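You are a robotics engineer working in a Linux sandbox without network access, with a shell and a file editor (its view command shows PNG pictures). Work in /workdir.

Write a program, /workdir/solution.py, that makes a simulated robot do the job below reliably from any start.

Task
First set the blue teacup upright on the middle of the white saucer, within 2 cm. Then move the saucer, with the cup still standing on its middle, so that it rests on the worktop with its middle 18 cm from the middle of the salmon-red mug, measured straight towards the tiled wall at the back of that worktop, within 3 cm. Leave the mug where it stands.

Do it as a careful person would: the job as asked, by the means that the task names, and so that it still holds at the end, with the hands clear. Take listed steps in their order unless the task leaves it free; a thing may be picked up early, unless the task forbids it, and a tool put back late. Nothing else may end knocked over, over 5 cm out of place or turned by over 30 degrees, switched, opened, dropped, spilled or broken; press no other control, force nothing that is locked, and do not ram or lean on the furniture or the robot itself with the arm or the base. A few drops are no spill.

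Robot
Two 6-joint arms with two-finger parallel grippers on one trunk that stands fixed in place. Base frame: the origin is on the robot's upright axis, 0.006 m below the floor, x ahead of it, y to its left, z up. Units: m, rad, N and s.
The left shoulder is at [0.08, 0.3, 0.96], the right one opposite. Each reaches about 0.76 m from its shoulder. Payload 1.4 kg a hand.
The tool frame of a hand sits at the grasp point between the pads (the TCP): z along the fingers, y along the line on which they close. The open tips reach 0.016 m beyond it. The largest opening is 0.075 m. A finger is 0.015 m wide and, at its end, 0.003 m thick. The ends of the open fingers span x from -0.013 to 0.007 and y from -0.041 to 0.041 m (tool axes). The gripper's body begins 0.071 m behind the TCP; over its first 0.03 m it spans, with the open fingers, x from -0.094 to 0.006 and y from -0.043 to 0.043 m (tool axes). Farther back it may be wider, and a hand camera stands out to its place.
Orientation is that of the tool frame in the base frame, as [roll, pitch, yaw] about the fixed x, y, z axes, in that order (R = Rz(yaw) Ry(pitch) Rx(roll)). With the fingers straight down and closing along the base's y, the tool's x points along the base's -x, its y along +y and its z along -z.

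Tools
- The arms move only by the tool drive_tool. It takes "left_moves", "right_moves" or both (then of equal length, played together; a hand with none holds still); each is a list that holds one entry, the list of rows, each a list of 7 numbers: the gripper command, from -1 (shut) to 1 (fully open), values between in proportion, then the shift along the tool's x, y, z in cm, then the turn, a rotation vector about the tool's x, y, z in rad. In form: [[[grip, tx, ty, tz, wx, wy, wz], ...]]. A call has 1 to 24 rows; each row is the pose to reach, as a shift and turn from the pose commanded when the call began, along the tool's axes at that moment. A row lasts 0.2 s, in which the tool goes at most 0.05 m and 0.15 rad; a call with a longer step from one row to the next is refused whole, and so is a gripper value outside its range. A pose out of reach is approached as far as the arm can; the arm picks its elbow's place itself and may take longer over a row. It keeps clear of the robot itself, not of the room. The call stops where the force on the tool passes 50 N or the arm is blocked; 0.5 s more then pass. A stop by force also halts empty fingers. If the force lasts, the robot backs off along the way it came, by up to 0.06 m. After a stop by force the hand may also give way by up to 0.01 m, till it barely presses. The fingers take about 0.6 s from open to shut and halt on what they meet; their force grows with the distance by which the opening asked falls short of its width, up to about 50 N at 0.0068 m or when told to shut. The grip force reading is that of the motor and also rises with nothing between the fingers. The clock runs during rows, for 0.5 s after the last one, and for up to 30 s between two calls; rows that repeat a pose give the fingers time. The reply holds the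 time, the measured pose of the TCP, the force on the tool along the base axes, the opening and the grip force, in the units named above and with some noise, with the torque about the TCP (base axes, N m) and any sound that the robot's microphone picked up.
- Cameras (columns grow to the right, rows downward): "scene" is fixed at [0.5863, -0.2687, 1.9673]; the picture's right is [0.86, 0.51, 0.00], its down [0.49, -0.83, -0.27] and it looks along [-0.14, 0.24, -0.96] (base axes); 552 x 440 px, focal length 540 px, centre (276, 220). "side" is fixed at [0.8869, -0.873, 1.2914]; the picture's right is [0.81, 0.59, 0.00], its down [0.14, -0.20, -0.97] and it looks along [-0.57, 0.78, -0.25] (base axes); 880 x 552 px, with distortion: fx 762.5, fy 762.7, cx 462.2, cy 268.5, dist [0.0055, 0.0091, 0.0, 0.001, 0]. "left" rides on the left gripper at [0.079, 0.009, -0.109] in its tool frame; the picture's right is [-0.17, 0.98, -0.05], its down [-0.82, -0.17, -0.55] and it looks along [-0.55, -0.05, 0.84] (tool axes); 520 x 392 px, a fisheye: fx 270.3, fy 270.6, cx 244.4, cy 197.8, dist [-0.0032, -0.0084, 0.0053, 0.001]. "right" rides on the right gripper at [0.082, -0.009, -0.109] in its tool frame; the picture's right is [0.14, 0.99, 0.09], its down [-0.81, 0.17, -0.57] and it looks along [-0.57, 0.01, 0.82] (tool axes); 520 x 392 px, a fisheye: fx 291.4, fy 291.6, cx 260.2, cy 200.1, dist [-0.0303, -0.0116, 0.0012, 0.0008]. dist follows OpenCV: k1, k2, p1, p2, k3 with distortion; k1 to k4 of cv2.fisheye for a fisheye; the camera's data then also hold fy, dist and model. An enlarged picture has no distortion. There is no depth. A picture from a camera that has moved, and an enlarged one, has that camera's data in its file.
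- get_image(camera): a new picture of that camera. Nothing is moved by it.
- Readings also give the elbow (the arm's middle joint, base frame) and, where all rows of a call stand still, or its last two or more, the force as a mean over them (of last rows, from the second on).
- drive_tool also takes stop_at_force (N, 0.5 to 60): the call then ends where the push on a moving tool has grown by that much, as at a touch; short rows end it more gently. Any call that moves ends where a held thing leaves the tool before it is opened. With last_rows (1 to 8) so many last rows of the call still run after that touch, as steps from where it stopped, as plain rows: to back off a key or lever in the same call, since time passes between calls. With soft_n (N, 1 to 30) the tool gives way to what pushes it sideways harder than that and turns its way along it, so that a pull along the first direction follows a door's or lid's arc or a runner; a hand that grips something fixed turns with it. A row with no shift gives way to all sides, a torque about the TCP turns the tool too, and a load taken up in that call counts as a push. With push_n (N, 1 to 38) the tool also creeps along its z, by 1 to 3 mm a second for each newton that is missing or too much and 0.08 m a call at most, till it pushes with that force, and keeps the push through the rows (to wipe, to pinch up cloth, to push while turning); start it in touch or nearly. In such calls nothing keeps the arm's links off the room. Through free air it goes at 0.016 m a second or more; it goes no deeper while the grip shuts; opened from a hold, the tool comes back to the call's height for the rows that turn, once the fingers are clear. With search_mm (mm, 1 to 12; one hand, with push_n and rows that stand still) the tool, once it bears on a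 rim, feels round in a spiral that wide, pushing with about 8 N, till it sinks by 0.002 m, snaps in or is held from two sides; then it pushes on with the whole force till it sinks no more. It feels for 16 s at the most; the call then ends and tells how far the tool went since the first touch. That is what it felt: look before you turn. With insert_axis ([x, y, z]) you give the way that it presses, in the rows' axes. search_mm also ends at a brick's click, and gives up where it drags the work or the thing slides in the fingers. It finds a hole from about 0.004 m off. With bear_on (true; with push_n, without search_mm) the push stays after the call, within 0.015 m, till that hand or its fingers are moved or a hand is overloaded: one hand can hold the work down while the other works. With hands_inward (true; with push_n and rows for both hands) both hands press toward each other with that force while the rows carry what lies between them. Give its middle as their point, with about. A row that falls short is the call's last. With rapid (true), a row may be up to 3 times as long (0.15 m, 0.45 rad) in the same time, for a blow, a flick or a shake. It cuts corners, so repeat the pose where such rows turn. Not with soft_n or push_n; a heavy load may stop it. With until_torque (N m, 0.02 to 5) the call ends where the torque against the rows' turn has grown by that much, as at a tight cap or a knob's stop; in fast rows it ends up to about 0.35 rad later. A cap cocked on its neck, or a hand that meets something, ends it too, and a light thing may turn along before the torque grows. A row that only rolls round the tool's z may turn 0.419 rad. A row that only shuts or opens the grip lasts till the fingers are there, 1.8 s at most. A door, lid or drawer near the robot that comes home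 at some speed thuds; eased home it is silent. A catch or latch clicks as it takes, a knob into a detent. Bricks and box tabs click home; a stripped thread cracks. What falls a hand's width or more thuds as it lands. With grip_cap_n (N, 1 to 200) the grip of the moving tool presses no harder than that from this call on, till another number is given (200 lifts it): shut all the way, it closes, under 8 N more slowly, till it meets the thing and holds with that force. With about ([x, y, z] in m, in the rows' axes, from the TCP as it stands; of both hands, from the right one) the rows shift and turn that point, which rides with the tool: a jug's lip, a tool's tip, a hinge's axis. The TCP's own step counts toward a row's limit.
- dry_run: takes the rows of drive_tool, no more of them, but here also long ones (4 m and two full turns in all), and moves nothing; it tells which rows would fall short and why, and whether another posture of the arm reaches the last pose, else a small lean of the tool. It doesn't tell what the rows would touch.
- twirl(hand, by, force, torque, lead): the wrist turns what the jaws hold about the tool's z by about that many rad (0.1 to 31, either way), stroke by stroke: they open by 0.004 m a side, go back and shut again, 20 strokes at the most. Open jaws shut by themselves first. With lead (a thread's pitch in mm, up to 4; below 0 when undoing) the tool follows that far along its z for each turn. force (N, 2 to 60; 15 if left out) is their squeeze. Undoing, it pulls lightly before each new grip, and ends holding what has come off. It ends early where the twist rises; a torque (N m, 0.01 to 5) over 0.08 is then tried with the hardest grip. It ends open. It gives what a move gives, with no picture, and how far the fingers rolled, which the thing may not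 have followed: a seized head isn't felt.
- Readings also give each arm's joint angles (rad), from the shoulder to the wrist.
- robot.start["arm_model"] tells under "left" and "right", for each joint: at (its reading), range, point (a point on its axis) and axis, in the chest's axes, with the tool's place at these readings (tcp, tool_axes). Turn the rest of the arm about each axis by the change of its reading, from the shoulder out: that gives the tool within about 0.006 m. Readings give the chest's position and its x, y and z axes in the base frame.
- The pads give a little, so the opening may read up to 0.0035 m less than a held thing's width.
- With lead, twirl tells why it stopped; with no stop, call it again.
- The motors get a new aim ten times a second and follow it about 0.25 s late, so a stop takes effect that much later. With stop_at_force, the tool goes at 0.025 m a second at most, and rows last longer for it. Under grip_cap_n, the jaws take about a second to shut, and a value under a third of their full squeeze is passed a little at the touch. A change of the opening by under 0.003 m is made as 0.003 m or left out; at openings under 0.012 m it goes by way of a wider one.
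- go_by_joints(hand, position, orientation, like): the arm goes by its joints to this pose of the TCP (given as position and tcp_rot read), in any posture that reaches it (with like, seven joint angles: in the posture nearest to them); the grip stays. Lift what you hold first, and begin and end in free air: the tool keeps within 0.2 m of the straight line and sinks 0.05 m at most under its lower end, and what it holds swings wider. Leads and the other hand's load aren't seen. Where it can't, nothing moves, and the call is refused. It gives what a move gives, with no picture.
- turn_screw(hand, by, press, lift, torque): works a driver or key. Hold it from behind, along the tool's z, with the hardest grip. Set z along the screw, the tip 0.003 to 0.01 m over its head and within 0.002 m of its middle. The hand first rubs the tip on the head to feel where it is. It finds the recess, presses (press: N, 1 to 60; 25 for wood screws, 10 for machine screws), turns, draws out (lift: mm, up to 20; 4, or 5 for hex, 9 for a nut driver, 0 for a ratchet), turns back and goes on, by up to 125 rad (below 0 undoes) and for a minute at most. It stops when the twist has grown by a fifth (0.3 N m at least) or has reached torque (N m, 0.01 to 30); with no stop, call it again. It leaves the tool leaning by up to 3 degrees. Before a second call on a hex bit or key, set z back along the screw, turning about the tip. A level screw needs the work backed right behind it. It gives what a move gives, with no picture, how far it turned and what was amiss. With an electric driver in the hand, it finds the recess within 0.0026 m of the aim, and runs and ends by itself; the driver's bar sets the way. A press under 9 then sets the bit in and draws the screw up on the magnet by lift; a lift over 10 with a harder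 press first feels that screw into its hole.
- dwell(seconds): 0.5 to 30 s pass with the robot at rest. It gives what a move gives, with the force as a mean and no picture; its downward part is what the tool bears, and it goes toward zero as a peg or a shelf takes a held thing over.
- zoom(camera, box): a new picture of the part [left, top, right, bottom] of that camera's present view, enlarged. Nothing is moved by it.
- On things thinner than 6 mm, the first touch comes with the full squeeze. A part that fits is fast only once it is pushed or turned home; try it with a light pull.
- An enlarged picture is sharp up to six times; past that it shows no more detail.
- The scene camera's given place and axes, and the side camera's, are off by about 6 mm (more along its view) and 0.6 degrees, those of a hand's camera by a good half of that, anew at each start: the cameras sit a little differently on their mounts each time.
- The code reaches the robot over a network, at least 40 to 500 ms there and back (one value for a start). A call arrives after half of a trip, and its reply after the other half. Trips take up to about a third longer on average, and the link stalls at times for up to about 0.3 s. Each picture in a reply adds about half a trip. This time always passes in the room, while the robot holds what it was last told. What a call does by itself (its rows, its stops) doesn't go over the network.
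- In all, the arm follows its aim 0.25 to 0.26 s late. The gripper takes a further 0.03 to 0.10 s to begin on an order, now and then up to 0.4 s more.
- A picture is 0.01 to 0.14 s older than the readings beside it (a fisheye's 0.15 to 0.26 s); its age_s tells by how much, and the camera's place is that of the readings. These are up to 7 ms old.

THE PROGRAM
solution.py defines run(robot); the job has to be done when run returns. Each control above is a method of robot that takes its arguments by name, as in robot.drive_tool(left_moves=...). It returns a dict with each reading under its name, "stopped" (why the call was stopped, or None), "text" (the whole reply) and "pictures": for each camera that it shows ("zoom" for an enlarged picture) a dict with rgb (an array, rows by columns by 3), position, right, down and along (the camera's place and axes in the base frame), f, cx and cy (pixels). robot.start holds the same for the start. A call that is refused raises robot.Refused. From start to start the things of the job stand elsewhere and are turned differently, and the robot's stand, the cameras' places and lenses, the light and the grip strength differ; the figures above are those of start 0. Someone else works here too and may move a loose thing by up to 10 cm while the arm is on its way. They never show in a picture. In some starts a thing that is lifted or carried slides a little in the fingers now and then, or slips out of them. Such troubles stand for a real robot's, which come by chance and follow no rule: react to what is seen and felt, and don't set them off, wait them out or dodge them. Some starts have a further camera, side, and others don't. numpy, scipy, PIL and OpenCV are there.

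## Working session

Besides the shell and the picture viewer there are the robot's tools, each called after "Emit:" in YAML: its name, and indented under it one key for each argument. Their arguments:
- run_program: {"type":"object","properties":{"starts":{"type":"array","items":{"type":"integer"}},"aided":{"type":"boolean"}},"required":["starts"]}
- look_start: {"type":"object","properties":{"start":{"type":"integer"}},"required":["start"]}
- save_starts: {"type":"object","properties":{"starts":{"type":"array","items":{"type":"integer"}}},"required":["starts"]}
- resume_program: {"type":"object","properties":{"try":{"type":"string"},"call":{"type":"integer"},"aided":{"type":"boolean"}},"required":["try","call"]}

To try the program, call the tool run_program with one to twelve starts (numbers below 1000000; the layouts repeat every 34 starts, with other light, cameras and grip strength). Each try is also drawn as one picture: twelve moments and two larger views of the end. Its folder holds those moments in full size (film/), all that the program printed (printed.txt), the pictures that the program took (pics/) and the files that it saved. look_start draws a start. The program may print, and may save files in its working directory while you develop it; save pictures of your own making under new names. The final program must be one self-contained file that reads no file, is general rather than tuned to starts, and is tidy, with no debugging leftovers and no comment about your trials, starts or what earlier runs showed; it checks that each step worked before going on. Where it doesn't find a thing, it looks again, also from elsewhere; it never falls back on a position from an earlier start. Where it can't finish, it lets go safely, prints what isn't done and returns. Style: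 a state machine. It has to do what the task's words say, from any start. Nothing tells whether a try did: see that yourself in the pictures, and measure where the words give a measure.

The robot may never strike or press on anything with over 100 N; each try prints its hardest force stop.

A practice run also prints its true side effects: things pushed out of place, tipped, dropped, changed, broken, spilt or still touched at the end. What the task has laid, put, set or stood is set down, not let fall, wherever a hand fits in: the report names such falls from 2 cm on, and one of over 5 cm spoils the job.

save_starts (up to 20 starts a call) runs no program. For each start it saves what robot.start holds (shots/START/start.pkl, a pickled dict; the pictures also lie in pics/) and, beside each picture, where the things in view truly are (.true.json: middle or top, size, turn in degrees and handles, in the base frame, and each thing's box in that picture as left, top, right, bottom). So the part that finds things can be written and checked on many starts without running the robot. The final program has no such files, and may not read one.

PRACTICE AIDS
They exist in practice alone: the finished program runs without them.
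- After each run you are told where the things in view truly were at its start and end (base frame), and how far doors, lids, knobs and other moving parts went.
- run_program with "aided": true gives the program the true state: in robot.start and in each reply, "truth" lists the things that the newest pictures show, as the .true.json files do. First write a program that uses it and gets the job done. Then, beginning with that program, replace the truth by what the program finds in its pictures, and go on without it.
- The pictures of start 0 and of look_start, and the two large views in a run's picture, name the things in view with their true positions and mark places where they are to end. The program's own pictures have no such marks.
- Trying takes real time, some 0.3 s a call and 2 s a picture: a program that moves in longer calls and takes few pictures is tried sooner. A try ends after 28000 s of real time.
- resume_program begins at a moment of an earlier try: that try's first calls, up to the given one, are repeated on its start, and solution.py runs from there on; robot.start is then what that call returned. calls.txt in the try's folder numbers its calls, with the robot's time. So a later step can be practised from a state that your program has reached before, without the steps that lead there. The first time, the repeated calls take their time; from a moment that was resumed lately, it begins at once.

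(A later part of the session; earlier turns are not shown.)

View /workdir/runs/051_start261/film.png

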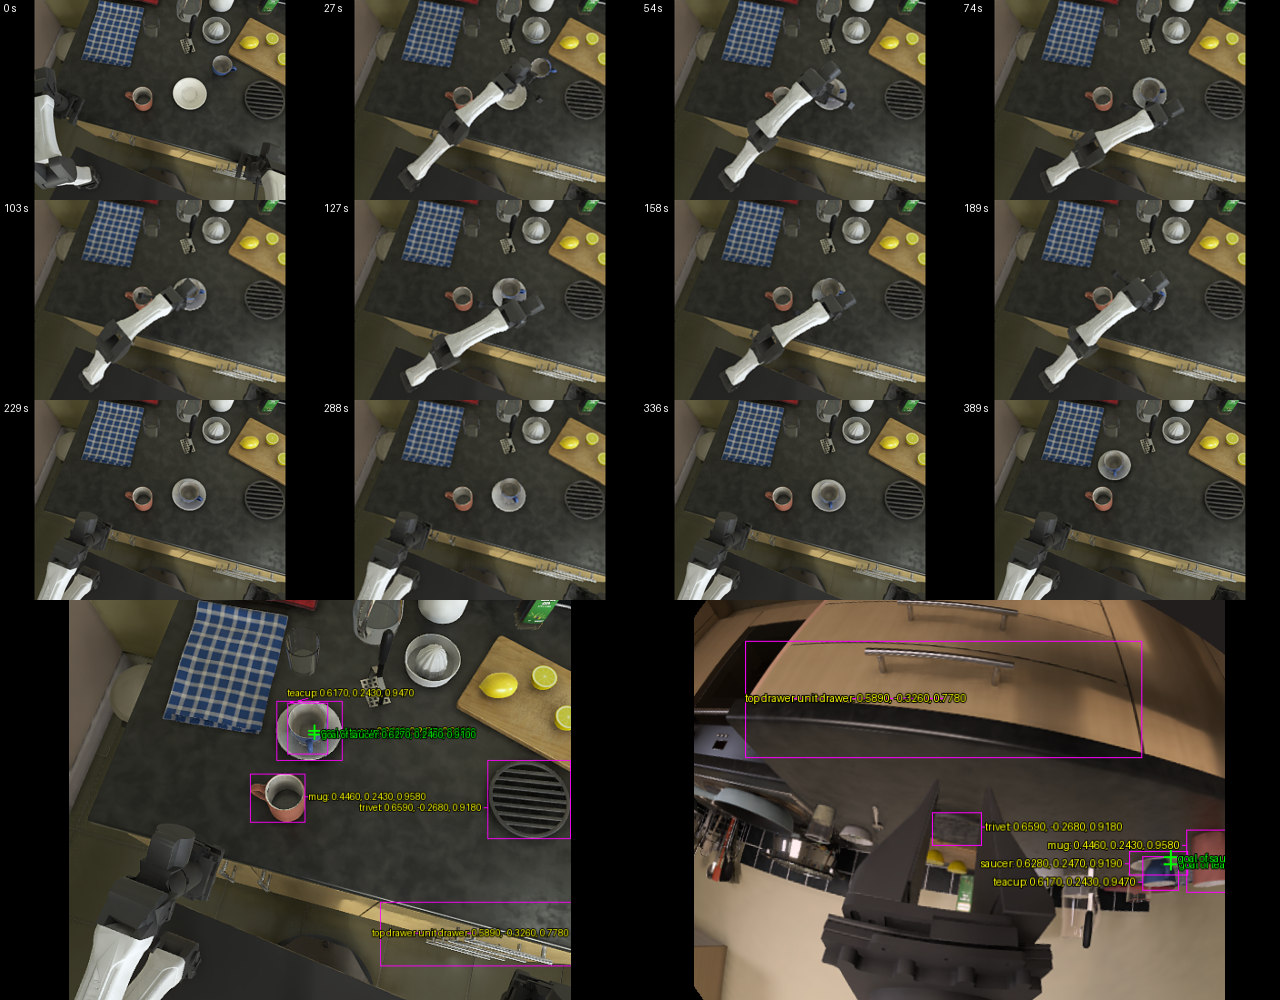

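```bash
cd /workdir && cat src/d_job.py
```

```text
# ---------------------------------------------------------------- surveying

WORK_AREA = np.array([0.62, 0.0, 0.91]), (0.32, 0.55, 0)  # roughly where a kitchen worktop lies before the robot
UPRIGHT = np.radians(15)
LYING = np.radians([58, 28])  # the tilts at which the cup comes to rest on its wall and on its handle
STANDING = dict(rise=0.002, lean=0.01, growth=0.01)  # how far the guess at a standing cup may be wrong


class Eyes:
    """Finds the crockery in the cameras' pictures."""

    def __init__(self, robot):
        self.robot = robot
        self.scene = View(robot.start['pictures']['scene'], 'scene')
        self.close = None  # the last enlargement

    def picture(self, camera):
        return View(self.robot.get_image(camera=camera)['pictures'][camera], camera)

    def enlarge(self, view, thing):
        half = min(0.1 * view.pixels_per_metre(thing.mouth) / view.size[1], 0.4) * view.size
        centre = np.clip(view.project(thing.mouth), half, view.size - half)
        box = [int(v) for v in (*(centre - half), *(centre + half))]
        return View(self.robot.zoom(camera=view.name, box=box)['pictures']['zoom'])

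    def find(self, view, guesses, feet, **doubts):
        """The first likely place that an enlargement bears out, or None; of tilted guesses, the best of a few."""
        tried, found = [], []
        for score, guess in search(view, guesses, feet):
            if score < 0.7 or len(tried) == 3 or found and guess.tilt < UPRIGHT:
                break
            if any(length(guess.foot - foot) < 0.02 for foot in tried):
                continue
            tried.append(guess.foot)
            close = self.close = self.enlarge(view, guess)
            thing = borne_out(close, fit(close, fit(close, guess, **doubts), **doubts))
            if thing:
                found.append(thing)
        return max(found, key=lambda thing: thing.match, default=None)

    def cup_upon(self, saucer):
        """The cup on the saucer that was last enlarged, or None."""
        return borne_out(self.close, locate(self.close, cup_on(saucer), (0.04, 0.04, 0), **STANDING))

    def saucer_near(self, foot):
        """The saucer as the scene camera shows it near this place, or None."""
        guess = Thing('saucer', foot)
        self.close = self.enlarge(self.scene, guess)
        return borne_out(self.close, locate(self.close, guess, (0.03, 0.03, 0), lean=1e-4, rise=1e-4))

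    def find_cup(self, view, saucer, up, feet):
        """The cup on the saucer, else standing or lying anywhere, or None."""
        lying = [Thing('cup', 0.024 * np.sin(tilt) * UP, np.cos(tilt) * UP + np.sin(tilt) * way)
                 for tilt in LYING for way in around(12)]
        return (saucer and self.cup_upon(saucer) or self.find(view, [Thing('cup', 0 * UP, up)], feet, **STANDING)
                or self.find(view, lying, feet, rise=0.005, lean=0.3, growth=0.01))

    def crockery(self, view, floor=None):
        """The saucer, cup and mug that this view shows, by kind; floor is their height if that is known."""
        centre, halves = WORK_AREA
        level = Thing('saucer', centre if floor is None else flat(centre) + floor * UP)
        sway = 0.1 if view.name in SHOULDER else 1e-4
        saucers = [Thing('saucer', rise * UP) for rise in ((-0.02, 0, 0.02, 0.04) if floor is None else [0])]
        saucer = self.find(view, saucers, grid(level.foot, halves, 0.004),
                           rise=0.05 if floor is None else 1e-4, lean=sway)
        level = saucer or level
        feet = level.place(grid(flat(centre - level.foot), halves, 0.004))
        cup = self.find_cup(view, saucer, level.axis, feet)
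        if cup:
            view.ignore(cup)
        mugs = [Thing('mug', 0 * UP, level.axis, scale) for scale in (0.94, 1.0, 1.06)]
        mug = self.find(view, mugs, feet, rise=1e-4, lean=1e-4, growth=0.05)
        return {thing.kind: thing for thing in (saucer, cup, mug) if thing}

    def borrow(self, things, seen):
        """Add to things what only another camera has found, lined up by a thing that both show at the same place.

        What that camera has not seen clearly counts only if the scene camera shows part of its outline too.
        """
        shared = [kind for kind in things if kind in seen and length(things[kind].foot - seen[kind].foot) < 0.07]
        if not shared:
            return
        mine, theirs = things[shared[0]].foot, seen[shared[0]].foot
        level = seen['saucer'].lean if 'saucer' in seen else np.eye(3)
        for kind in seen.keys() - things.keys():
            thing = replace(seen[kind], foot=mine + (seen[kind].foot - theirs) @ level, axis=seen[kind].axis @ level)
            if thing.match > 0.7 or locate(self.enlarge(self.scene, thing), thing, (0.02, 0.02, 0)).match > 0.45:
                things[kind] = thing


# ---------------------------------------------------------------- the job

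CUP_TOLERANCE, SAUCER_TOLERANCE = 0.013, 0.02
MOST_ROUNDS, MOST_CARRIES = 14, 4


def off_middle(cup, saucer):
    return length(flat(cup.mouth - saucer.mouth))


class Job:
    """A state machine: each state is a method that returns the next one, or None at the end."""

    def __init__(self, robot):
        self.robot, self.eyes = robot, Eyes(robot)
        self.arms = {hand: Arm(robot, hand) for hand in SHOULDER}
        self.world = None
        self.undone = 'the cup is not on the saucer, nor the saucer in its place'
        self.rounds = self.carries = 0
        self.arm = self.side = self.toward = None  # the arm that is out, and how it takes hold
        self.offset = np.zeros(3)  # from where the scene camera shows a thing to where that arm's readings put it
        self.way_out = None  # the opening and the shift that get the fingers off it again
        self.held = None  # the cup in the fingers, in the tool's axes
        self.way = None  # the saucer's planned way
        self.grip, self.saucer_grips = None, {}  # the present hold on the saucer, and all that have been tried

    def run(self):
        state = self.clear_the_view
        while state:
            try:
                state = state()
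            except (Setback, self.robot.Refused, np.linalg.LinAlgError) as trouble:
                print(f'{state.__name__}: {trouble}')
                state = self.recover

    # ------------------------------------------------------------ deciding what is next

    def clear_the_view(self):
        self.rounds += 1
        if self.rounds > MOST_ROUNDS:
            return self.give_up
        for arm in self.arms.values():
            if not arm.folded:
                arm.fold()
        return self.survey

    def survey(self):
        world = self.world = self.observe()
        if world.cup.tilt > UPRIGHT or off_middle(world.cup, world.saucer) > CUP_TOLERANCE:
            self.undone, remedy = 'the cup does not stand on the middle of the saucer', self.reach_for_cup
        elif length(flat(world.saucer.foot - world.goal)) > SAUCER_TOLERANCE:
            self.undone, remedy = 'the saucer is not in its place behind the mug', self.reach_for_saucer
        else:
            print('Done: the cup stands on the saucer, and the saucer behind the mug.')
            return None
        return remedy if self.rounds < MOST_ROUNDS else self.give_up

    def observe(self):
        known = self.world
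        view = self.eyes.picture('scene')
        things = self.eyes.crockery(view, known.edge[2] if known else None)
        for camera in ('side', 'right', 'left'):
            if len(things) < len(RIM) and camera in self.robot.start['pictures']:
                self.eyes.borrow(things, self.look_from(camera))
        if len(things) < len(RIM):
            raise Setback(f'no camera shows the {" or ".join(RIM.keys() - things.keys())}')
        edge, back = (known.edge, known.back) if known else self.find_worktop(view, things)
        for thing in things.values():
            if (thing.foot - edge) @ back < 0 or abs(thing.foot[2] - edge[2]) > 0.07:
                raise Setback(f'the {thing.kind} is not seen on the worktop')
        return World(**things, edge=edge, back=back, clutter=Clutter(view, edge, back, things.values()))

    def find_worktop(self, view, things):
        nearest = min((thing.foot for thing in things.values()), key=lambda foot: foot[0])
        edge, back, clarity = front_edge(view, flat(nearest) + things['saucer'].foot * UP)
        if clarity < 0.09:
            raise Setback("the worktop's front edge is not to be seen")
        return edge, back

    def look_from(self, camera):
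        arm = self.arms.get(camera)
        if arm:
            arm.follow([LOOKOUT[camera]])
        seen = self.eyes.crockery(self.eyes.picture(camera))
        if arm:
            arm.fold()
        return seen

    def give_up(self):
        print(f'Not done: {self.undone}.')

    # ------------------------------------------------------------ checks

    def sight(self, view, expected, halves, least=0.38, **doubts):
        """Measure a thing with the hand's camera, where the arm's readings put it."""
        seen = locate(view, replace(expected, scale=1.0), halves, **doubts)
        if seen.match < least or seen.axis @ expected.axis < np.cos(np.radians(25)):
            raise Setback(f'the {seen.kind} is not where it was')
        return seen

    def measure_held(self, view):
        arm = self.arm
        if not arm.holds('cup'):
            raise Setback('the cup is not in the fingers')
        cup = locate(view, carried(self.held, arm.place, arm.axes), [0.015] * 3, lean=0.2)
        if cup.match > 0.35:
            self.held = replace(cup, foot=(cup.foot - arm.place) @ arm.axes, axis=cup.axis @ arm.axes)
        view.ignore(carried(self.held, arm.place, arm.axes))

    # ------------------------------------------------------------ the cup onto the saucer

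    def reach_for_cup(self):
        hand, self.side, self.toward = choose_cup_grip(self.world)
        self.arm = self.arms[hand]
        _, pinch, _, lean = plan_pinch(self.world, hand, self.side, self.world.cup, [self.toward])
        hover = over_cup(hand, pinch, self.world.cup)
        self.arm.follow(plan_transit(self.world, hand, hover), opening=cup_opening(lean))
        return self.pinch_cup

    def pinch_cup(self):
        """Come closer till two looks agree on the cup's place, then pinch its rim."""
        arm, world, cup = self.arm, self.world, self.world.cup
        for look in range(4):
            cup = self.sight(self.eyes.picture(arm.hand), cup, [0.015 if look else 0.04] * 3)
            before, self.offset = self.offset, cup.mouth - world.cup.mouth
            steady = length(flat(self.offset - before)) < 0.01
            if length(flat(self.offset)) > 0.04 and not steady:
                raise Setback('the cup has been moved')
            cost, pinch, _, lean = plan_pinch(world, arm.hand, self.side, cup, [self.toward], self.offset, 0.016)
            if not np.isfinite(cost):
                raise Setback('the cup is out of reach')
            outward = out_of_cup(cup, forward(arm.hand, pinch)[1])
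            arm.follow([shifted(arm.hand, pinch, 0.035 * outward)], 0.015, cup_opening(lean))
            if look and steady:
                break
        self.way_out = cup_opening(lean), 0.045 * outward
        arm.settle([shifted(arm.hand, pinch, 0.015 * outward), pinch], tries=1)
        for force in (7, 15, 30):
            arm.shut(force)
        if not arm.holds('cup'):
            raise Setback('the fingers have missed the cup')
        self.held, self.carries, arm.load = pinched_cup(self.side), 0, 1.5
        return self.carry_cup

    def way_down(self, stand):
        cost, *way = plan_set_down(self.world, self.arm.hand, self.held, stand)
        if not np.isfinite(cost):
            raise Setback('the place for the cup is out of reach')
        return way

    def hover_cup(self, stand, rise=0.0):
        """Lift the cup just clear of the saucer's rim and bring it over the place where it is to stand."""
        arm, height = self.arm, self.world.edge[2] + self.offset[2] + 0.034 + rise
        drawn_in = shifted(arm.hand, arm.posture, -0.005 * heading(arm.posture[0]))
        arm.settle([at_height(arm.hand, drawn_in, self.held, height)], tries=3)
        self.measure_held(self.eyes.picture(arm.hand))
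        over = self.way_down(stand)[0]
        arm.settle(at_height(arm.hand, np.linspace(arm.posture, over, 7)[1:], self.held, height), 0.02, tries=1)

    def carry_cup(self):
        """Each new attempt goes higher, from where the hand's camera sees more."""
        self.carries += 1
        self.hover_cup(cup_on(Thing('saucer', self.world.saucer.foot + self.offset)), 0.035 * (self.carries - 1))
        return self.place_cup

    def place_cup(self):
        arm, world = self.arm, self.world
        saucer = Thing('saucer', world.saucer.foot + self.offset)
        for clearance, halves in ((0.014, [0.11, 0.11, 0.025]), (0.006, [0.012] * 3)):
            view = self.eyes.picture(arm.hand)
            self.measure_held(view)
            saucer = self.sight(view, saucer, halves)
            moved = flat(saucer.foot - self.offset - world.saucer.foot)
            if length(moved) > 0.03:
                world.saucer.foot = world.saucer.foot + moved
                self.hover_cup(cup_on(saucer))
            self.offset = saucer.foot - world.saucer.foot
            arm.settle([shifted(arm.hand, self.way_down(cup_on(saucer))[0], clearance * UP)], 0.008, tries=1)
        return self.set_down(cup_on(saucer))

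    def put_cup_back(self):
        """Stand the cup down on the way by which it came, and no farther back than where it was taken."""
        self.carries += 1
        way = flat(self.world.cup.mouth - self.world.saucer.foot)
        stand = Thing('cup', self.world.saucer.foot + self.offset + min(length(way), 0.15) * unit(way))
        self.hover_cup(stand)
        return self.set_down(stand)

    def set_down(self, stand):
        """Stand the cup down, let it take its own weight, and open the fingers as it rights itself."""
        arm = self.arm
        down, righted, tilt = self.way_down(stand)
        arm.follow([down], 0.006)
        arm.load = 0.0
        arm.follow([shifted(arm.hand, down, -0.003 * UP)], 0.006)
        self.held, self.way_out = None, (cup_opening(tilt + CUP_WALL_LEAN), 0.045 * out_of_cup(stand, arm.axes))
        self.world.cup = replace(self.world.cup, foot=stand.foot - self.offset, axis=UP)
        arm.follow(np.linspace(down, righted, 4), 0.005, np.clip(0.008 + 0.022 * np.tan(tilt), 0.013, 0.04))
        return self.let_go

    # ------------------------------------------------------------ the saucer to its place

    def reach_for_saucer(self):
        hand, self.side, lean, self.way = plan_slide(self.world)
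        self.arm, self.offset, self.toward = self.arms[hand], np.zeros(3), self.way[0, 3]
        self.grip = self.saucer_grips.setdefault((hand, self.side, lean), SaucerGrip(hand, self.side, lean))
        pinch = self.grip.posture(self.world.saucer.foot, self.toward)
        hover = shifted(hand, pinch, 0.06 * UP + 1.15 * self.grip.before_rim(self.toward))
        self.arm.follow(plan_transit(self.world, hand, hover), opening=self.grip.opening)
        return self.straddle_rim

    def straddle_rim(self):
        """Measure the saucer from above and again from the rim's height, and bring the fingers astride the rim."""
        arm, world, before = self.arm, self.world, self.grip.before_rim(self.toward)
        view = self.eyes.picture(arm.hand)
        cup = self.sight(view, world.cup, [0.04] * 3)
        view.ignore(cup)
        saucer = self.sight(view, Thing('saucer', world.saucer.foot + cup.foot - world.cup.foot, cup.axis), [0.012] * 3)
        self.approach_rim(saucer, [before + 0.018 * UP, before])
        view = self.eyes.picture(arm.hand)
        view.ignore(cup)
        saucer = self.sight(view, saucer, (0.008, 0.008, 0.005), least=0.25, shift=0.005, rise=0.003, lean=0.02)
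        self.approach_rim(saucer, [self.grip.hooked * before / 6])
        return self.hook_saucer if self.grip.hooked else self.pinch_saucer

    def approach_rim(self, saucer, shifts):
        """Go through these places about the hold on the saucer."""
        self.grip.note_resting(saucer, self.toward)
        self.offset, self.way_out = saucer.foot - self.world.saucer.foot, self.grip.way_out(self.toward)
        self.arm.settle([shifted(self.arm.hand, self.grip.hold, shift) for shift in shifts], tries=1)

    def pinch_saucer(self):
        arm, grip = self.arm, self.grip
        arm.follow([grip.hold], 0.008, 0.007)
        arm.shut(200)
        pinched = locate(self.eyes.picture(arm.hand), grip.resting, (0, 0, 0.01), lean=0.06, shift=0.003)
        if pinched.match > 0.3 and pinched.axis @ grip.resting.axis > np.cos(np.radians(7)):
            grip.note_pinched(pinched, arm.axes)
        elif not arm.holds('saucer'):
            raise Setback('the saucer is neither seen nor felt between the fingers')
        return self.slide_saucer

    def hook_saucer(self):
        """Close the fingers loosely about the rim and rest the inner one lightly on the saucer."""
        arm, grip = self.arm, self.grip
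        arm.load = 0.0
        arm.follow([grip.hold], 0.008, 0.005 + 0.02 * np.sin(SAUCER_RIM_LEAN - grip.lean))
        arm.follow([shifted(arm.hand, grip.hold, -0.007 * UP)], 0.003)
        self.offset = self.offset + (arm.place - forward(arm.hand, grip.hold)[0] - 0.007) * UP
        return self.slide_saucer

    def slide_saucer(self):
        for leg in [self.way[:1], *np.array_split(self.way, np.ceil(len(self.way) / 6))]:
            miss = self.slide_along(leg)
        if miss > 0.005:
            self.slide_along(self.way[-1:])
        return self.let_go

    def slide_along(self, leg):
        """Go along a leg of the way; see that the cup has stayed on the middle, and by how much the saucer is off."""
        arm, far = self.arm, len(leg) > 1
        try:
            path = [self.grip.posture(row[:3] + self.offset, row[3]) for row in leg]
            arm.follow(path, 0.001 if far else 0.003, gently=far)
        finally:
            toward = bearing(arm.axes[:, 2])
            self.way_out = self.grip.way_out(toward)
            self.world.cup.foot = flat(arm.place - self.offset) + 0.07 * heading(toward) + self.world.cup.foot * UP
        saucer = self.eyes.saucer_near(leg[-1, :3])
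        if not (saucer or self.grip.hooked or arm.holds('saucer')):
            raise Setback('the saucer has slipped from the fingers')
        if not saucer:
            return 0.0
        cup, miss = self.eyes.cup_upon(saucer), flat(saucer.foot - leg[-1, :3])
        if cup and off_middle(cup, saucer) > CUP_TOLERANCE + 0.002:
            raise Setback('the cup has shifted on the saucer')
        self.offset = self.offset - miss
        return length(miss)

    # ------------------------------------------------------------ getting clear

    def recover(self):
        if self.held and self.arm.holds('cup'):
            if self.carries < MOST_CARRIES:
                return self.carry_cup
            return self.put_cup_back if self.carries == MOST_CARRIES else self.lower_cup
        if self.way_out:
            return self.let_go
        return self.withdraw if self.arm else self.clear_the_view

    def lower_cup(self):
        """Rest a cup that cannot be taken anywhere on what lies under it."""
        arm, held, self.held = self.arm, self.held, None
        arm.follow([at_height(arm.hand, arm.posture, held, self.world.edge[2] + self.offset[2] + WELL_HEIGHT)], 0.006)
        return self.let_go

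    def let_go(self):
        arm, (opening, shift), here = self.arm, self.way_out, self.arm.posture
        self.held, self.way_out, arm.load = None, None, 0.0
        if arm.grip < opening:
            arm.follow([here] * 2, 0.008, opening)
        arm.follow([shifted(arm.hand, here, shift)], 0.011)
        return self.withdraw

    def withdraw(self):
        arm, self.arm = self.arm, None
        arm.follow(plan_transit(self.world, arm.hand, arm.posture)[-2::-1])
        return self.clear_the_view


def run(robot):
    Job(robot).run()
```

```bash
cd /workdir && ls runs/051_start261/pics | tr '\n' ' '; cat pv.py; cat mk.sh; cat src/z_dbg.py
```

```text
000_left.json 000_left.png 000_right.json 000_right.png 000_scene.json 000_scene.png 000_side.json 000_side.png 004_scene.json 004_scene.png 005_zoom.json 005_zoom.png 006_zoom.json 006_zoom.png 007_zoom.json 007_zoom.png 011_left.json 011_left.png 013_left.json 013_left.png 024_left.json 024_left.png 026_left.json 026_left.png 029_left.json 029_left.png 041_scene.json 041_scene.png 042_zoom.json 042_zoom.png 043_zoom.json 043_zoom.png 047_left.json 047_left.png 049_left.json 049_left.png 055_zoom.json 055_zoom.png 058_zoom.json 058_zoom.png 061_zoom.json 061_zoom.png 064_zoom.json 064_zoom.png 067_zoom.json 067_zoom.png 070_zoom.json 070_zoom.png 076_scene.json 076_scene.png 077_zoom.json 077_zoom.png 078_zoom.json 078_zoom.png 082_left.json 082_left.png 085_left.json 085_left.png 091_zoom.json 091_zoom.png 094_zoom.json 094_zoom.png 096_zoom.json 096_zoom.png 099_zoom.json 099_zoom.png 101_zoom.json 101_zoom.png 104_zoom.json 104_zoom.png 110_scene.json 110_scene.png 111_zoom.json 111_zoom.png 112_zoom.json 112_zoom.png 115_left.json 115_left.png 118_left.json 118_left.png 127_left.json 127_left.png 129_left.json 129_left.png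 131_left.json 131_left.png 143_scene.json 143_scene.png 144_zoom.json 144_zoom.png 145_zoom.json 145_zoom.png 147_left.json 147_left.png 151_left.json 151_left.png 156_zoom.json 156_zoom.png 159_zoom.json 159_zoom.png 161_zoom.json 161_zoom.png 163_zoom.json 163_zoom.png 166_zoom.json 166_zoom.png 168_zoom.json 168_zoom.png 174_scene.json 174_scene.png 175_zoom.json 175_zoom.png 176_zoom.json 176_zoom.png 179_left.json 179_left.png 181_left.json 181_left.png 190_left.json 190_left.png 192_left.json 192_left.png 194_left.json 194_left.png 204_scene.json 204_scene.png 205_zoom.json 205_zoom.png 206_zoom.json 206_zoom.png 209_right.json 209_right.png 211_right.json 211_right.png 216_right.json 216_right.png 218_zoom.json 218_zoom.png 220_zoom.json 220_zoom.png 222_zoom.json 222_zoom.png 225_zoom.json 225_zoom.png 230_scene.json 230_scene.png 231_zoom.json 231_zoom.png 232_zoom.json 232_zoom.png from lib import *
import sys
# pv.py W run:call ...   (call = number of the call, as in log.txt)
def pic_of(D,call):
    calls=[l.split() for l in open(D+'/calls.txt')]
    k=[int(c[0]) for c in calls if c[-1] in('get_image','zoom')].index(call)
    return [f for f in sorted(glob.glob(D+'/pics/*.png')) if '/000_' not in f][k]
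def load(D,call):
    f=pic_of(D,call); c=json.load(open(f[:-4]+'.json')); c['rgb']=cv2.imread(f)[:,:,::-1].copy(); return c
if __name__=='__main__':
    W=int(sys.argv[1]); ims=[]
    for a in sys.argv[2:]:
        r,s,c=a.split(':'); i=cv2.imread(pic_of(f'runs/{r}_start{s}',int(c))); ims.append(cv2.resize(i,(W,int(W*i.shape[0]/i.shape[1])),interpolation=cv2.INTER_AREA))
    cv2.imwrite('v/a.png',mont(ims,min(len(ims),1800//W),sys.argv[2:]))
#!/bin/bash
cd /workdir; cat src/a_vision.py src/b_arm.py src/c_plan.py src/d_job.py > solution.py
if [ "$1" != final ]; then if [ -n "$1" ]; then sed "/^#HOOK/r $1" src/z_dbg.py >> solution.py; else cat src/z_dbg.py >> solution.py; fi; fi
python -m py_compile solution.py && wc -l solution.py


# ======== development wrapper: logging only
import builtins, traceback, time
np.set_printoptions(precision=3, suppress=True, linewidth=200)
_log = open('log.txt', 'w')
def log(*a): builtins.print(*a, file=_log, flush=True)
def print(*a):
    log('!!', *a)
mm = lambda v: np.round(np.asarray(v) * 1000).astype(int)
TR = {}
def _body(t):
    y = np.radians(t['yaw']); o = 0.013 if t['name'] == 'teacup' else (t['size'][0] - t['size'][1]) / 2 * (t['name'] == 'mug')
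    return np.array(t['centre']) - o * heading(y)
def _tr():
    return ' '.join(f"{n[0].upper()}{mm(_body(TR[n]))}y{TR[n]['yaw']:.0f}t{TR[n]['tilt']}" for n in ('teacup', 'saucer') if n in TR)
class _Robot:
    def __init__(s, r): s.r = r; s.start = r.start; s.Refused = r.Refused; s.n = 0; s.clock = 0
    def __getattr__(s, k):
        def call(**kw):
            s.n += 1
            rep = getattr(s.r, k)(**kw)
            s.clock = rep.get('clock', s.clock)
            for t in rep.get('truth') or []: TR[t['name']] = t
            extra = [l for l in rep['text'].split('\n') if k == 'drive_tool' and not l.startswith(('left_', 'right_', 'chest', 'clock')) and 'allow a turn' not in l]
            if extra: log('     TEXT', str(extra)[:200])
            return rep
        return call
def _wrap(owner, name, after):
    f = owner[name] if isinstance(owner, dict) else getattr(owner, name)
    def g(*a, **k):
        r = f(*a, **k); after(r, *a, **k); return r
    g.__name__ = name
    owner.__setitem__(name, g) if isinstance(owner, dict) else setattr(owner, name, g)
_wrap(Arm, 'follow', lambda r, s, path, *a, **k: log(f'  {s.robot.n} go {mm(s.place)} err{mm(s.place - forward(s.hand, np.array(path[-1]))[0])} b{np.degrees(np.arccos(-s.axes[2, 2])):.0f} e{s.posture[2]:.2f} L{s.load:.1f} o{s.opening}', _tr()))
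_wrap(Arm, 'shut', lambda r, s, f: log(f'  {s.robot.n} shut{f} {mm(s.place)} o{s.opening}', _tr()))
import sys
def _fitlog(r, *a, **k):
    if sys._getframe(2).f_code.co_name != 'locate': log(f'  {_R.n} fit {r.kind} {mm(r.foot)} ax{np.degrees(np.arcsin(r.axis[:2])).round(0)} s{r.scale:.3f} m{r.match:.2f}')
_wrap(globals(), 'fit', _fitlog); _wrap(globals(), 'locate', _fitlog)
_wrap(globals(), 'search', lambda r, v, g, h: log(f'  {_R.n} search {g[0].kind}', [(round(float(a), 2), mm(b.foot[:2]).tolist()) for a, b in r[:3]]))
def _state(name):
    f = getattr(Job, name)
    def g(s):
        log(f'== {name} call {_R.n} t={_R.clock}', (s.arm.hand, s.side, round(float(np.degrees(s.toward))), round(float(np.degrees(s.grip.lean))) if name[0]=='s' else 0) if s.arm and name in ('pinch_cup','straddle_rim') else ''); return f(s)
    g.__name__ = name; setattr(Job, name, g)
for _n in 'survey reach_for_cup pinch_cup carry_cup place_cup reach_for_saucer straddle_rim pinch_saucer hook_saucer slide_saucer let_go withdraw put_cup_back'.split(): _state(_n)
#HOOK
def run(robot):
    global _R
    _R = _Robot(robot)
    if 'scene' not in (robot.start.get('pictures') or {}): _R.start = dict(robot.start, pictures={c: robot.get_image(camera=c)['pictures'][c] for c in ('scene', 'left', 'right')})
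    try: Job(_R).run()
    except Exception: print('CRASH'); log(traceback.format_exc())
    if TR:
        c, s, m = (_body(TR[n]) for n in ('teacup', 'saucer', 'mug'))
        print(f"END cup {mm((c - s)[:2])} t{TR['teacup']['tilt']} saucer {mm((s - m - 0.18 * heading(np.radians(TR['mug']['yaw'] - 90)))[:2])} t={_R.clock}")
```

```bash
cd /workdir && python pv.py 440 051:261:38 051:261:40 051:261:45 051:261:47 051:261:49 051:261:51 051:261:53 051:261:61 051:261:68 051:261:73 051:261:75 051:261:77 051:261:89 051:261:129 051:261:131 051:261:145
```

```text
(no output)
```

View /workdir/v/a.png

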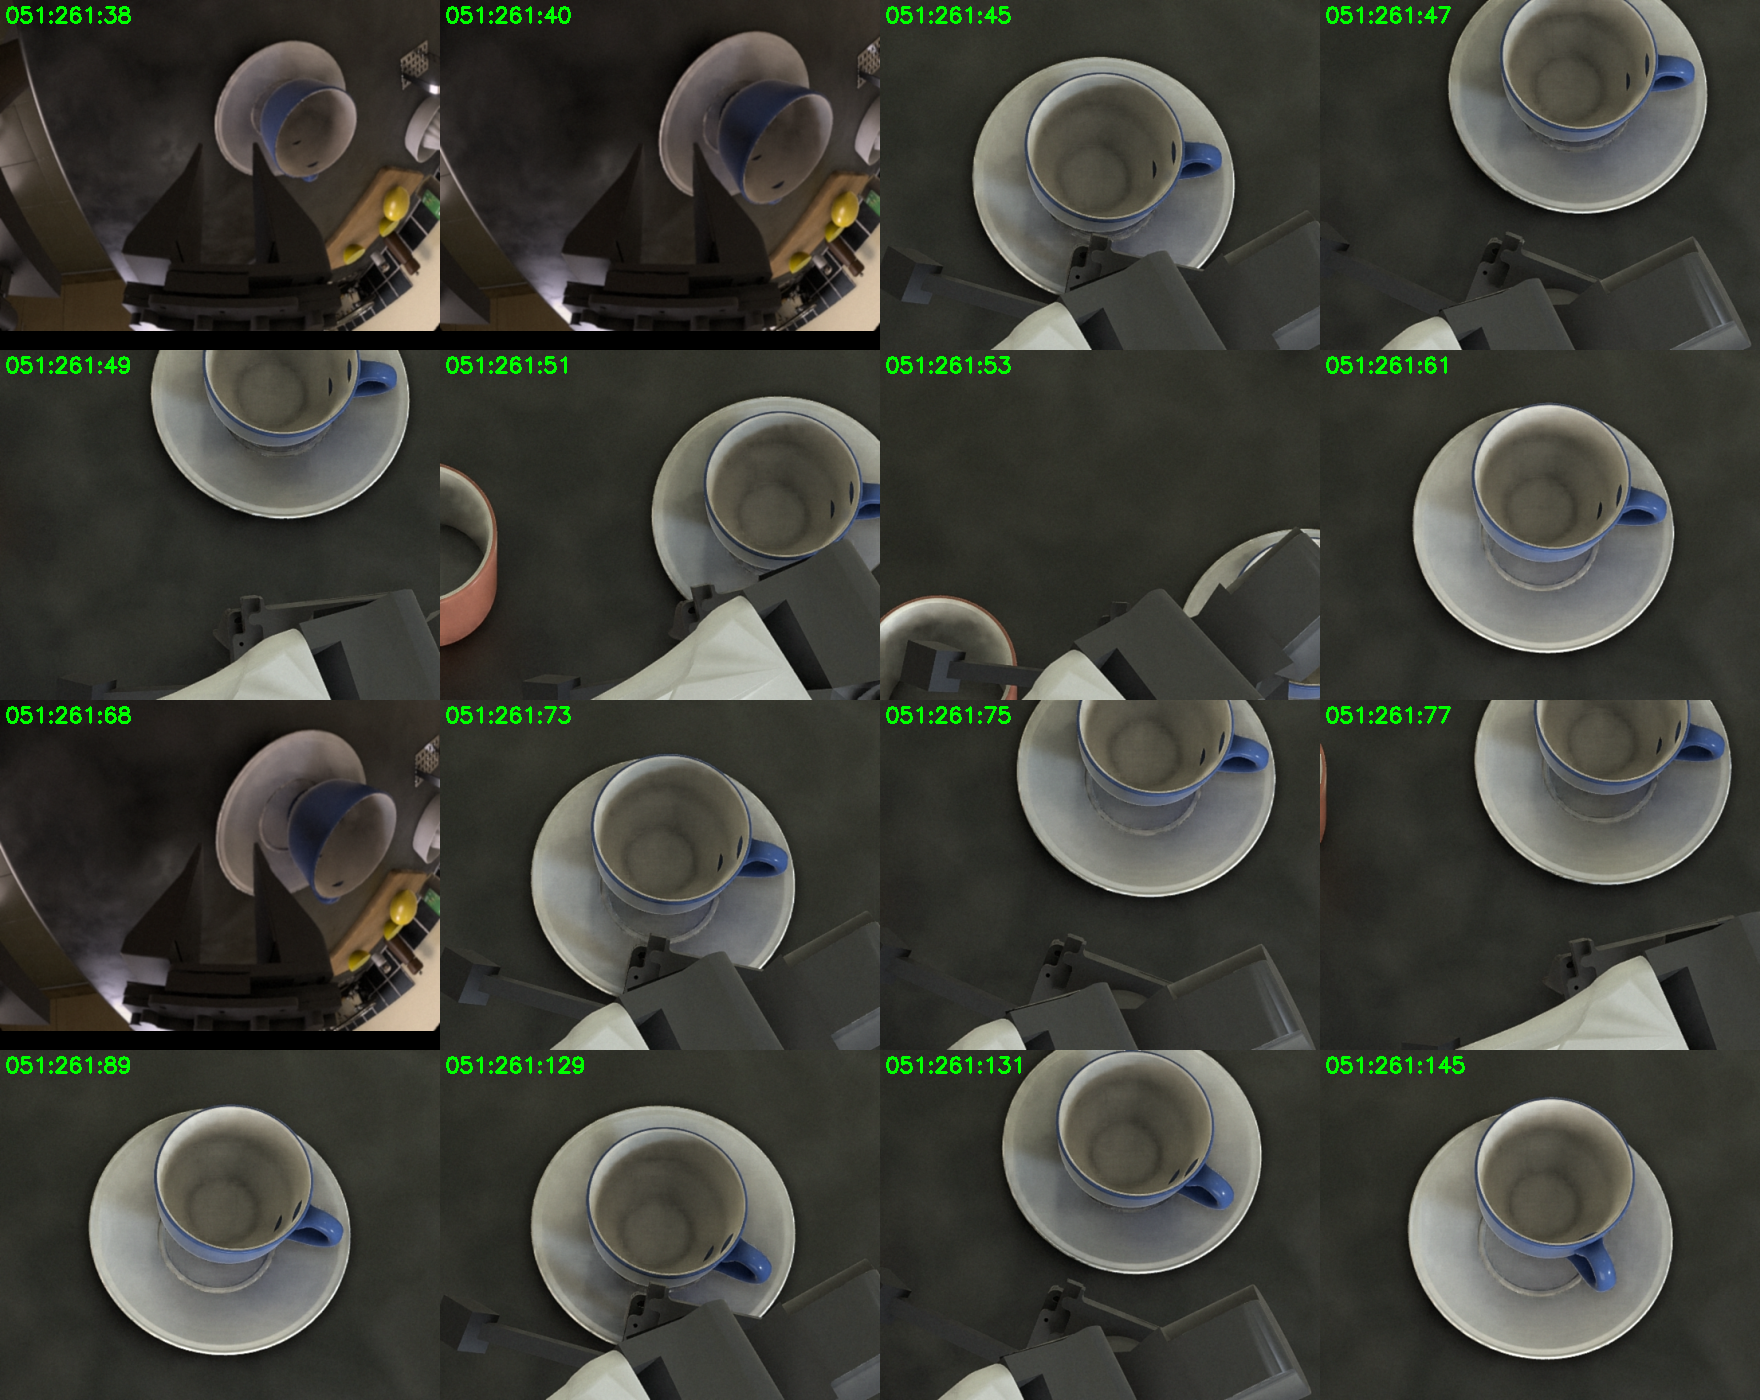

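```bash
cd /workdir && cat src/c_plan.py
```

```text
# ---------------------------------------------------------------- planning
# Both cup and saucer are taken by the rim. `side` (1 or -1) says on which side the hand's camera is.

HAND_BALLS = np.array([  # x, y, z and radius in the tool's axes: fingers, body, motor, camera
    [-0.005, 0, 0, 0.012], [-0.015, 0, -0.025, 0.02], [-0.04, 0, -0.032, 0.02], [-0.02, 0, -0.055, 0.028],
    [-0.07, 0, -0.055, 0.028], [-0.015, 0.028, -0.078, 0.022], [-0.015, -0.028, -0.078, 0.022],
    [-0.074, 0.028, -0.078, 0.022], [-0.074, -0.028, -0.078, 0.022], [-0.044, 0, -0.115, 0.033],
    [-0.044, 0, -0.165, 0.038], [0.085, 0, -0.122, 0.022], [0.035, 0, -0.118, 0.02]])
ARM_SHARES, ARM_RADIUS = np.array([0.4, 0.6, 0.8, 1.0]), 0.04
CUP_WALL_LEAN, SAUCER_RIM_LEAN = np.radians(10), np.radians(67)
SAUCER_LEANS = SAUCER_RIM_LEAN, *np.radians([40, 22])  # the rim is pinched flat or, where room is short, hooked
PAD_ROLL = np.radians(2)  # the shut pads tip a saucer toward the hand's camera
SLIDE_STEP = 0.015


@dataclass
class World:
    """What the scene camera has shown; back points from the worktop's front edge to the wall."""
    cup: Thing
    saucer: Thing
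    mug: Thing
    edge: np.ndarray
    back: np.ndarray
    clutter: Clutter

    @property
    def goal(self):
        return flat(self.mug.foot) + 0.18 * self.back + self.saucer.foot * UP

    def crowding(self, hand, postures, things):
        """A cost for each posture that grows as the arm comes near the clutter, the worktop or these things."""
        place, axes, elbow, wrist = forward(hand, postures)
        centres = np.concatenate([place[:, None] + HAND_BALLS[:, :3] @ axes.transpose(0, 2, 1),
                                  elbow[:, None] + ARM_SHARES[:, None] * (wrist - elbow)[:, None]], 1)
        radii = np.r_[HAND_BALLS[:, 3], ARM_RADIUS + 0 * ARM_SHARES]
        cost = 0.25 * nearness((self.clutter.gap(centres) - radii).min(1), 0.03)
        cost += 1.5 * nearness((self.clutter.gap(centres, 'slim') - radii).min(1), 0.04)
        unseen = self.clutter.gap(centres, 'unseen') - radii
        cost += 0.08 * nearness(unseen.min(1), 0.03) + 2 * np.maximum(-unseen, 0).sum(1)
        cost += nearness((centres[..., 2] - radii)[:, 2:].min(1) - self.edge[2], 0.008)
        for thing in things:
            gap = (gap_to(thing, centres) - radii).min(1)
            cost += nearness(gap, 0.035) + 10 * nearness(gap, 0.014)
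        return cost


def nearness(gap, margin):
    return np.clip(1 - gap / margin, 0, 2.5) ** 3


def gap_to(thing, points):
    """How far the points are from a cup or mug and its handle."""
    radius, height = np.multiply(RIM[thing.kind], thing.scale)
    local = (points - thing.foot) @ thing.lean
    body = np.maximum(length(flat(local)) - radius - 0.002, local[..., 2] - height)
    loop = thing.foot + 0.6 * height * thing.axis + (radius + 0.015) * thing.handle
    return np.minimum(body, length(points - loop) - 0.28 * height)


def rim_pinch(thing, toward, lean, side):
    """Tool poses astride the near rim, heading toward and leaning from the thing's axis by these angles."""
    ahead, lean = heading(toward), np.asarray(lean)[..., None]
    z, outward = np.sin(lean) * ahead - np.cos(lean) * UP, -np.cos(lean) * ahead - np.sin(lean) * UP
    x = np.cross(side * outward, z)
    if thing.kind == 'cup':
        point = 0.062 * UP - 0.0405 * ahead + 0.008 * z + 0.017 * lean * outward
    else:
        point = 0.021 * UP - np.where(lean < SAUCER_RIM_LEAN, 0.073, 0.070) * ahead
    return thing.place(point + 0.0055 * x), thing.lean @ np.stack([x, side * outward, z], -1)


def cup_opening(lean):
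    return min(0.05, 0.024 + 0.034 * lean)


def out_of_cup(cup, axes):
    """The direction in which open fingers come off a cup's rim."""
    return unit(0.4 * cup.axis - 0.6 * axes[:, 2])


def over_cup(hand, pinch, cup):
    """The posture from which the hand looks at the cup before this pinch."""
    return shifted(hand, pinch, 0.07 * out_of_cup(cup, forward(hand, pinch)[1]) + 0.01 * UP)


def handle_in_the_way(cup, toward):
    return -heading(toward) @ cup.lean.T @ cup.handle > np.cos(np.radians(38))


def pinched_cup(side):
    """How a cup usually sits in shut fingers, in the tool's axes."""
    cup = Thing('cup', np.zeros(3))
    place, axes = rim_pinch(cup, 0, CUP_WALL_LEAN, side)
    return replace(cup, foot=-place @ axes, axis=UP @ axes)


def carried(held, place, axes):
    return replace(held, foot=place + axes @ held.foot, axis=axes @ held.axis)


def pairs(first, second):
    return [np.radians(v).ravel() for v in np.meshgrid(first, second)]


def plan_pinch(world, hand, side, cup, towards, offset=0, slack=0.036):
    """The best pinch of the cup from these headings: (cost, posture, heading, lean).

    Where the arm is too short for a deep pinch, the fingers may stay back by as much as slack.
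    """
    toward, lean = pairs(np.degrees(towards), np.arange(8, 77))
    deep, axes = rim_pinch(cup, toward, lean, side)
    for short in np.arange(0, slack + 0.001, 0.002):
        place = deep - short * heading(toward)
        postures = inverse(hand, place, axes)
        if reachable(postures).any():
            break
    cost = 2 * lean ** 2 + 200 * short + 0.5 * postures[:, 4] ** 2 + 3 * handle_in_the_way(cup, toward)
    cost += world.crowding(hand, inverse(hand, place - offset, axes), [world.mug])
    cost[~reachable(postures)] = np.inf
    best = cost.argmin()
    return cost[best], postures[best], toward[best], lean[best]


def plan_set_down(world, hand, held, stand):
    """How to put the held cup on its stand, as upright as the reach allows.

    Gives the cost, the posture in which it touches down, that in which it has righted itself, and the tilt between.
    """
    toward, tilt = pairs(np.arange(-90, 91, 5), np.arange(0, 60))
    ahead = unit(held.foot - (held.foot @ held.axis) * held.axis)
    frame = np.stack([ahead, np.cross(held.axis, ahead), held.axis])
    axes = stand.lean @ Rotation.from_euler('ZY', np.c_[toward, -tilt]).as_matrix() @ frame
    place = stand.foot + CUP_FOOT * np.sin(tilt)[:, None] * UP - axes @ held.foot
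    down, righted = inverse(hand, place, axes), inverse(hand, place + 0.05 * tilt[:, None] * (axes @ ahead), axes)
    cost = 3 * tilt + 0.5 * down[:, 4] ** 2 + world.crowding(hand, down, [world.mug])
    cost[~(reachable(down) & reachable(righted))] = np.inf
    best = cost.argmin()
    return cost[best], down[best], righted[best], tilt[best]


def at_height(hand, postures, held, height):
    """The postures raised or lowered till the held cup's lowest point is at this height."""
    skin = held.place(cup_skin())
    for _ in range(3):
        place, axes = forward(hand, postures)[:2]
        postures = raised(hand, postures, height - place[..., 2] - (axes[..., 2, :] @ skin.T).min(-1))
    return postures


def choose_cup_grip(world):
    """The hand, side and heading that best take the cup to the saucer."""
    options, towards = [], np.radians(np.arange(-180, 180, 5))
    for hand in SHOULDER:
        for side in (1, -1):
            take, first, toward, _ = plan_pinch(world, hand, side, world.cup, towards)
            leave, last = plan_set_down(world, hand, pinched_cup(side), cup_on(world.saucer))[:2]
            if np.isfinite(take + leave):
                way = at_height(hand, np.linspace(first, last, 9), pinched_cup(side), world.edge[2] + 0.035)
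                way = np.r_[way, subdivide(hand, plan_transit(world, hand, over_cup(hand, first, world.cup)), 0.02)]
                options.append((take + leave + world.crowding(hand, way, [world.mug]).max(), hand, side, toward))
    if not options:
        raise Setback('the cup is out of reach')
    return min(options)[1:]


def plan_transit(world, hand, target):
    """The freest of a few paths from the folded arm to the target posture."""
    fingers = unit(flat(forward(hand, target)[1][:, 2]))
    options = []
    for rise in (0.05, 0.1, 0.15):
        for back in (0, 0.04, 0.08):
            above = raised(hand, shifted(hand, target, -back * fingers), rise)
            for aside in (0, 0.25, -0.25, 0.5, -0.5):
                ready = np.r_[np.clip(target[0] + aside, -0.8, 0.8), FOLDED[1:5], target[5]]
                path = np.array([ready, above, target])
                cost = world.crowding(hand, subdivide(hand, path, 0.02), [world.mug, world.cup]).sum()
                options.append((cost + rise + back + 0.3 * abs(aside), path))
    return min(options, key=lambda option: option[0])[1]


def slide_costs(world, hand, side, lean, towards, cells):
    """What it costs this grip to carry the saucer through each cell and heading, and to take or leave it there."""
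    place, axes = rim_pinch(Thing('saucer', 0 * UP), towards, lean, side)
    postures = inverse(hand, place[:, None, None] + cells, axes[:, None, None])
    able = reachable(postures)
    crowding = np.zeros(able.shape)
    crowding[able] = world.crowding(hand, postures[able], [world.mug])
    backed_off = [ndimage.shift(layer, 0.03 / SLIDE_STEP * ahead[:2], order=1)
                  for layer, ahead in zip(crowding, heading(towards))]
    radius = RIM['saucer'][0]
    ground = (nearness(world.clutter.gap(cells) - radius, 0.015)
              + nearness(gap_to(world.mug, cells + 0.02 * UP) - radius, 0.025)
              + nearness((cells - world.edge) @ world.back - 0.05, 0.03))
    strain = postures[..., 4] ** 2 + 4 * nearness(postures[..., 2] - LOWEST[2], 0.45)
    carrying = np.where(able, 1 + strain + 20 * (crowding + ground), np.inf)
    return carrying, 0.05 * carrying + (0.4 + np.array(backed_off) if lean == SAUCER_RIM_LEAN else 1.4 + crowding)


def plan_slide(world):
    """The cheapest way of the saucer to its goal, up to the first change of grip: (hand, side, lean, way).

    Each row of the way holds the saucer's foot and the tool's heading.
    """
    grips = [(hand, side, lean) for hand in SHOULDER for side in (1, -1) for lean in SAUCER_LEANS]
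    towards = np.radians(np.arange(-100, 101, 10))
    journey = np.round((world.saucer.foot - world.goal)[:2] / SLIDE_STEP).astype(int)
    ticks = [np.arange(min(n, 0) - 14, max(n, 0) + 15) * SLIDE_STEP for n in journey]
    cells = world.goal + np.stack(np.meshgrid(*ticks, [0], indexing='ij'), -1)[:, :, 0]
    aside = length(cells - world.goal)
    carrying, changing = np.stack([slide_costs(world, *grip, towards, cells) for grip in grips], 1)
    changing += 5 * (handle_in_the_way(world.cup, towards)[:, None, None] & (aside > 0.016))

    nodes = np.arange(carrying.size).reshape(carrying.shape)
    loose = nodes.size + np.arange(aside.size).reshape(aside.shape)
    hooked = np.reshape([lean < SAUCER_RIM_LEAN for *_, lean in grips], (-1, 1, 1, 1))
    links = [(nodes, np.broadcast_to(loose, nodes.shape), changing)]
    for move in grid(0, (1, 1, 1), 1)[:13]:
        a, b = ((..., *(slice(max(s * d, 0), n + min(s * d, 0)) for d, n in zip(move, nodes.shape[1:])))
                for s in (1, -1))
        sideways = (heading(towards + np.pi / 2)[:, :2] @ unit(move[1:]))[:, None, None]
        effort = carrying + 30 * hooked * sideways ** 2  # a hooked saucer only follows along the fingers
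        links.append((nodes[a], nodes[b], (effort[a] + effort[b]) / 2 * SLIDE_STEP * length(move)))
    tails, heads, weights = (np.concatenate([part.ravel() for part in column]) for column in zip(*links))
    usable = np.isfinite(weights)
    graph = sparse.csr_matrix((weights[usable], (tails[usable], heads[usable])), [nodes.size + loose.size] * 2)
    source = loose.flat[length(cells - world.saucer.foot).argmin()]
    costs, before = dijkstra(graph, directed=False, indices=source, return_predecessors=True)
    ends = (aside < 0.016) & (loose != source) & np.isfinite(costs[loose])
    if not ends.any():
        raise Setback('the saucer cannot be taken to its place')

    node, leg = loose[ends][(costs[loose] + 100 * aside)[ends].argmin()], []
    while node != source:
        node, leg = before[node], [node, *leg] if node < nodes.size else []
    g, t, i, j = np.unravel_index(leg, nodes.shape)
    feet = cells[i, j] + np.linspace(1, 0, len(leg))[:, None] * (world.saucer.foot - cells[i[0], j[0]])
    way = np.pad(np.c_[feet, towards[t]], ((6, 6), (0, 0)), 'reflect', reflect_type='odd')
    return *grips[g[0]], ndimage.gaussian_filter1d(way, 1.3, axis=0)[6:-6]


class SaucerGrip:
    """The postures in which one hand, from one side, holds the saucer level, so that the cup does not slide."""

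    def __init__(self, hand, side, lean):
        self.hand, self.side, self.lean = hand, side, lean
        self.hooked = lean < SAUCER_RIM_LEAN
        self.opening = 0.03 if self.hooked else 0.025
        self.resting = self.hold = None  # the saucer as it was seen before the hold, and the posture for that hold
        self.sway = np.zeros(2)  # how far the readings lean from level, along the arm and across the hand
        self.level = UP @ self.pose(0 * UP, 0)[1]  # the saucer's axis in the tool's axes, as the pose has it
        self.seated = unit(self.level + [0 if self.hooked else PAD_ROLL, 0, 0])  # and as the shut pads set it

    def pose(self, foot, toward, up=UP):
        return rim_pinch(Thing('saucer', foot, up), toward, self.lean, self.side)

    def before_rim(self, toward):
        """The shift that takes the open fingers off the rim."""
        slope = np.pi / 2 - self.lean if self.hooked else 0
        return 0.03 * (np.sin(slope) * UP - np.cos(slope) * heading(toward))

    def way_out(self, toward):
        return self.opening, self.before_rim(toward) + 0.009 * UP

    def sway_directions(self, foot, toward):
        return heading([inverse(self.hand, *self.pose(foot, toward))[0], toward + np.pi / 2])

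    def note_resting(self, saucer, toward):
        self.sway = np.linalg.lstsq(self.sway_directions(saucer.foot, toward).T, saucer.axis, rcond=None)[0]
        self.resting, self.hold = saucer, self.posture(saucer.foot, toward)

    def note_pinched(self, saucer, axes):
        self.seated = saucer.axis @ axes

    def posture(self, foot, toward):
        place, axes = self.pose(foot, toward, unit(UP + self.sway @ self.sway_directions(foot, toward)))
        return inverse(self.hand, place, axes @ turn_between(self.seated, self.level))
```

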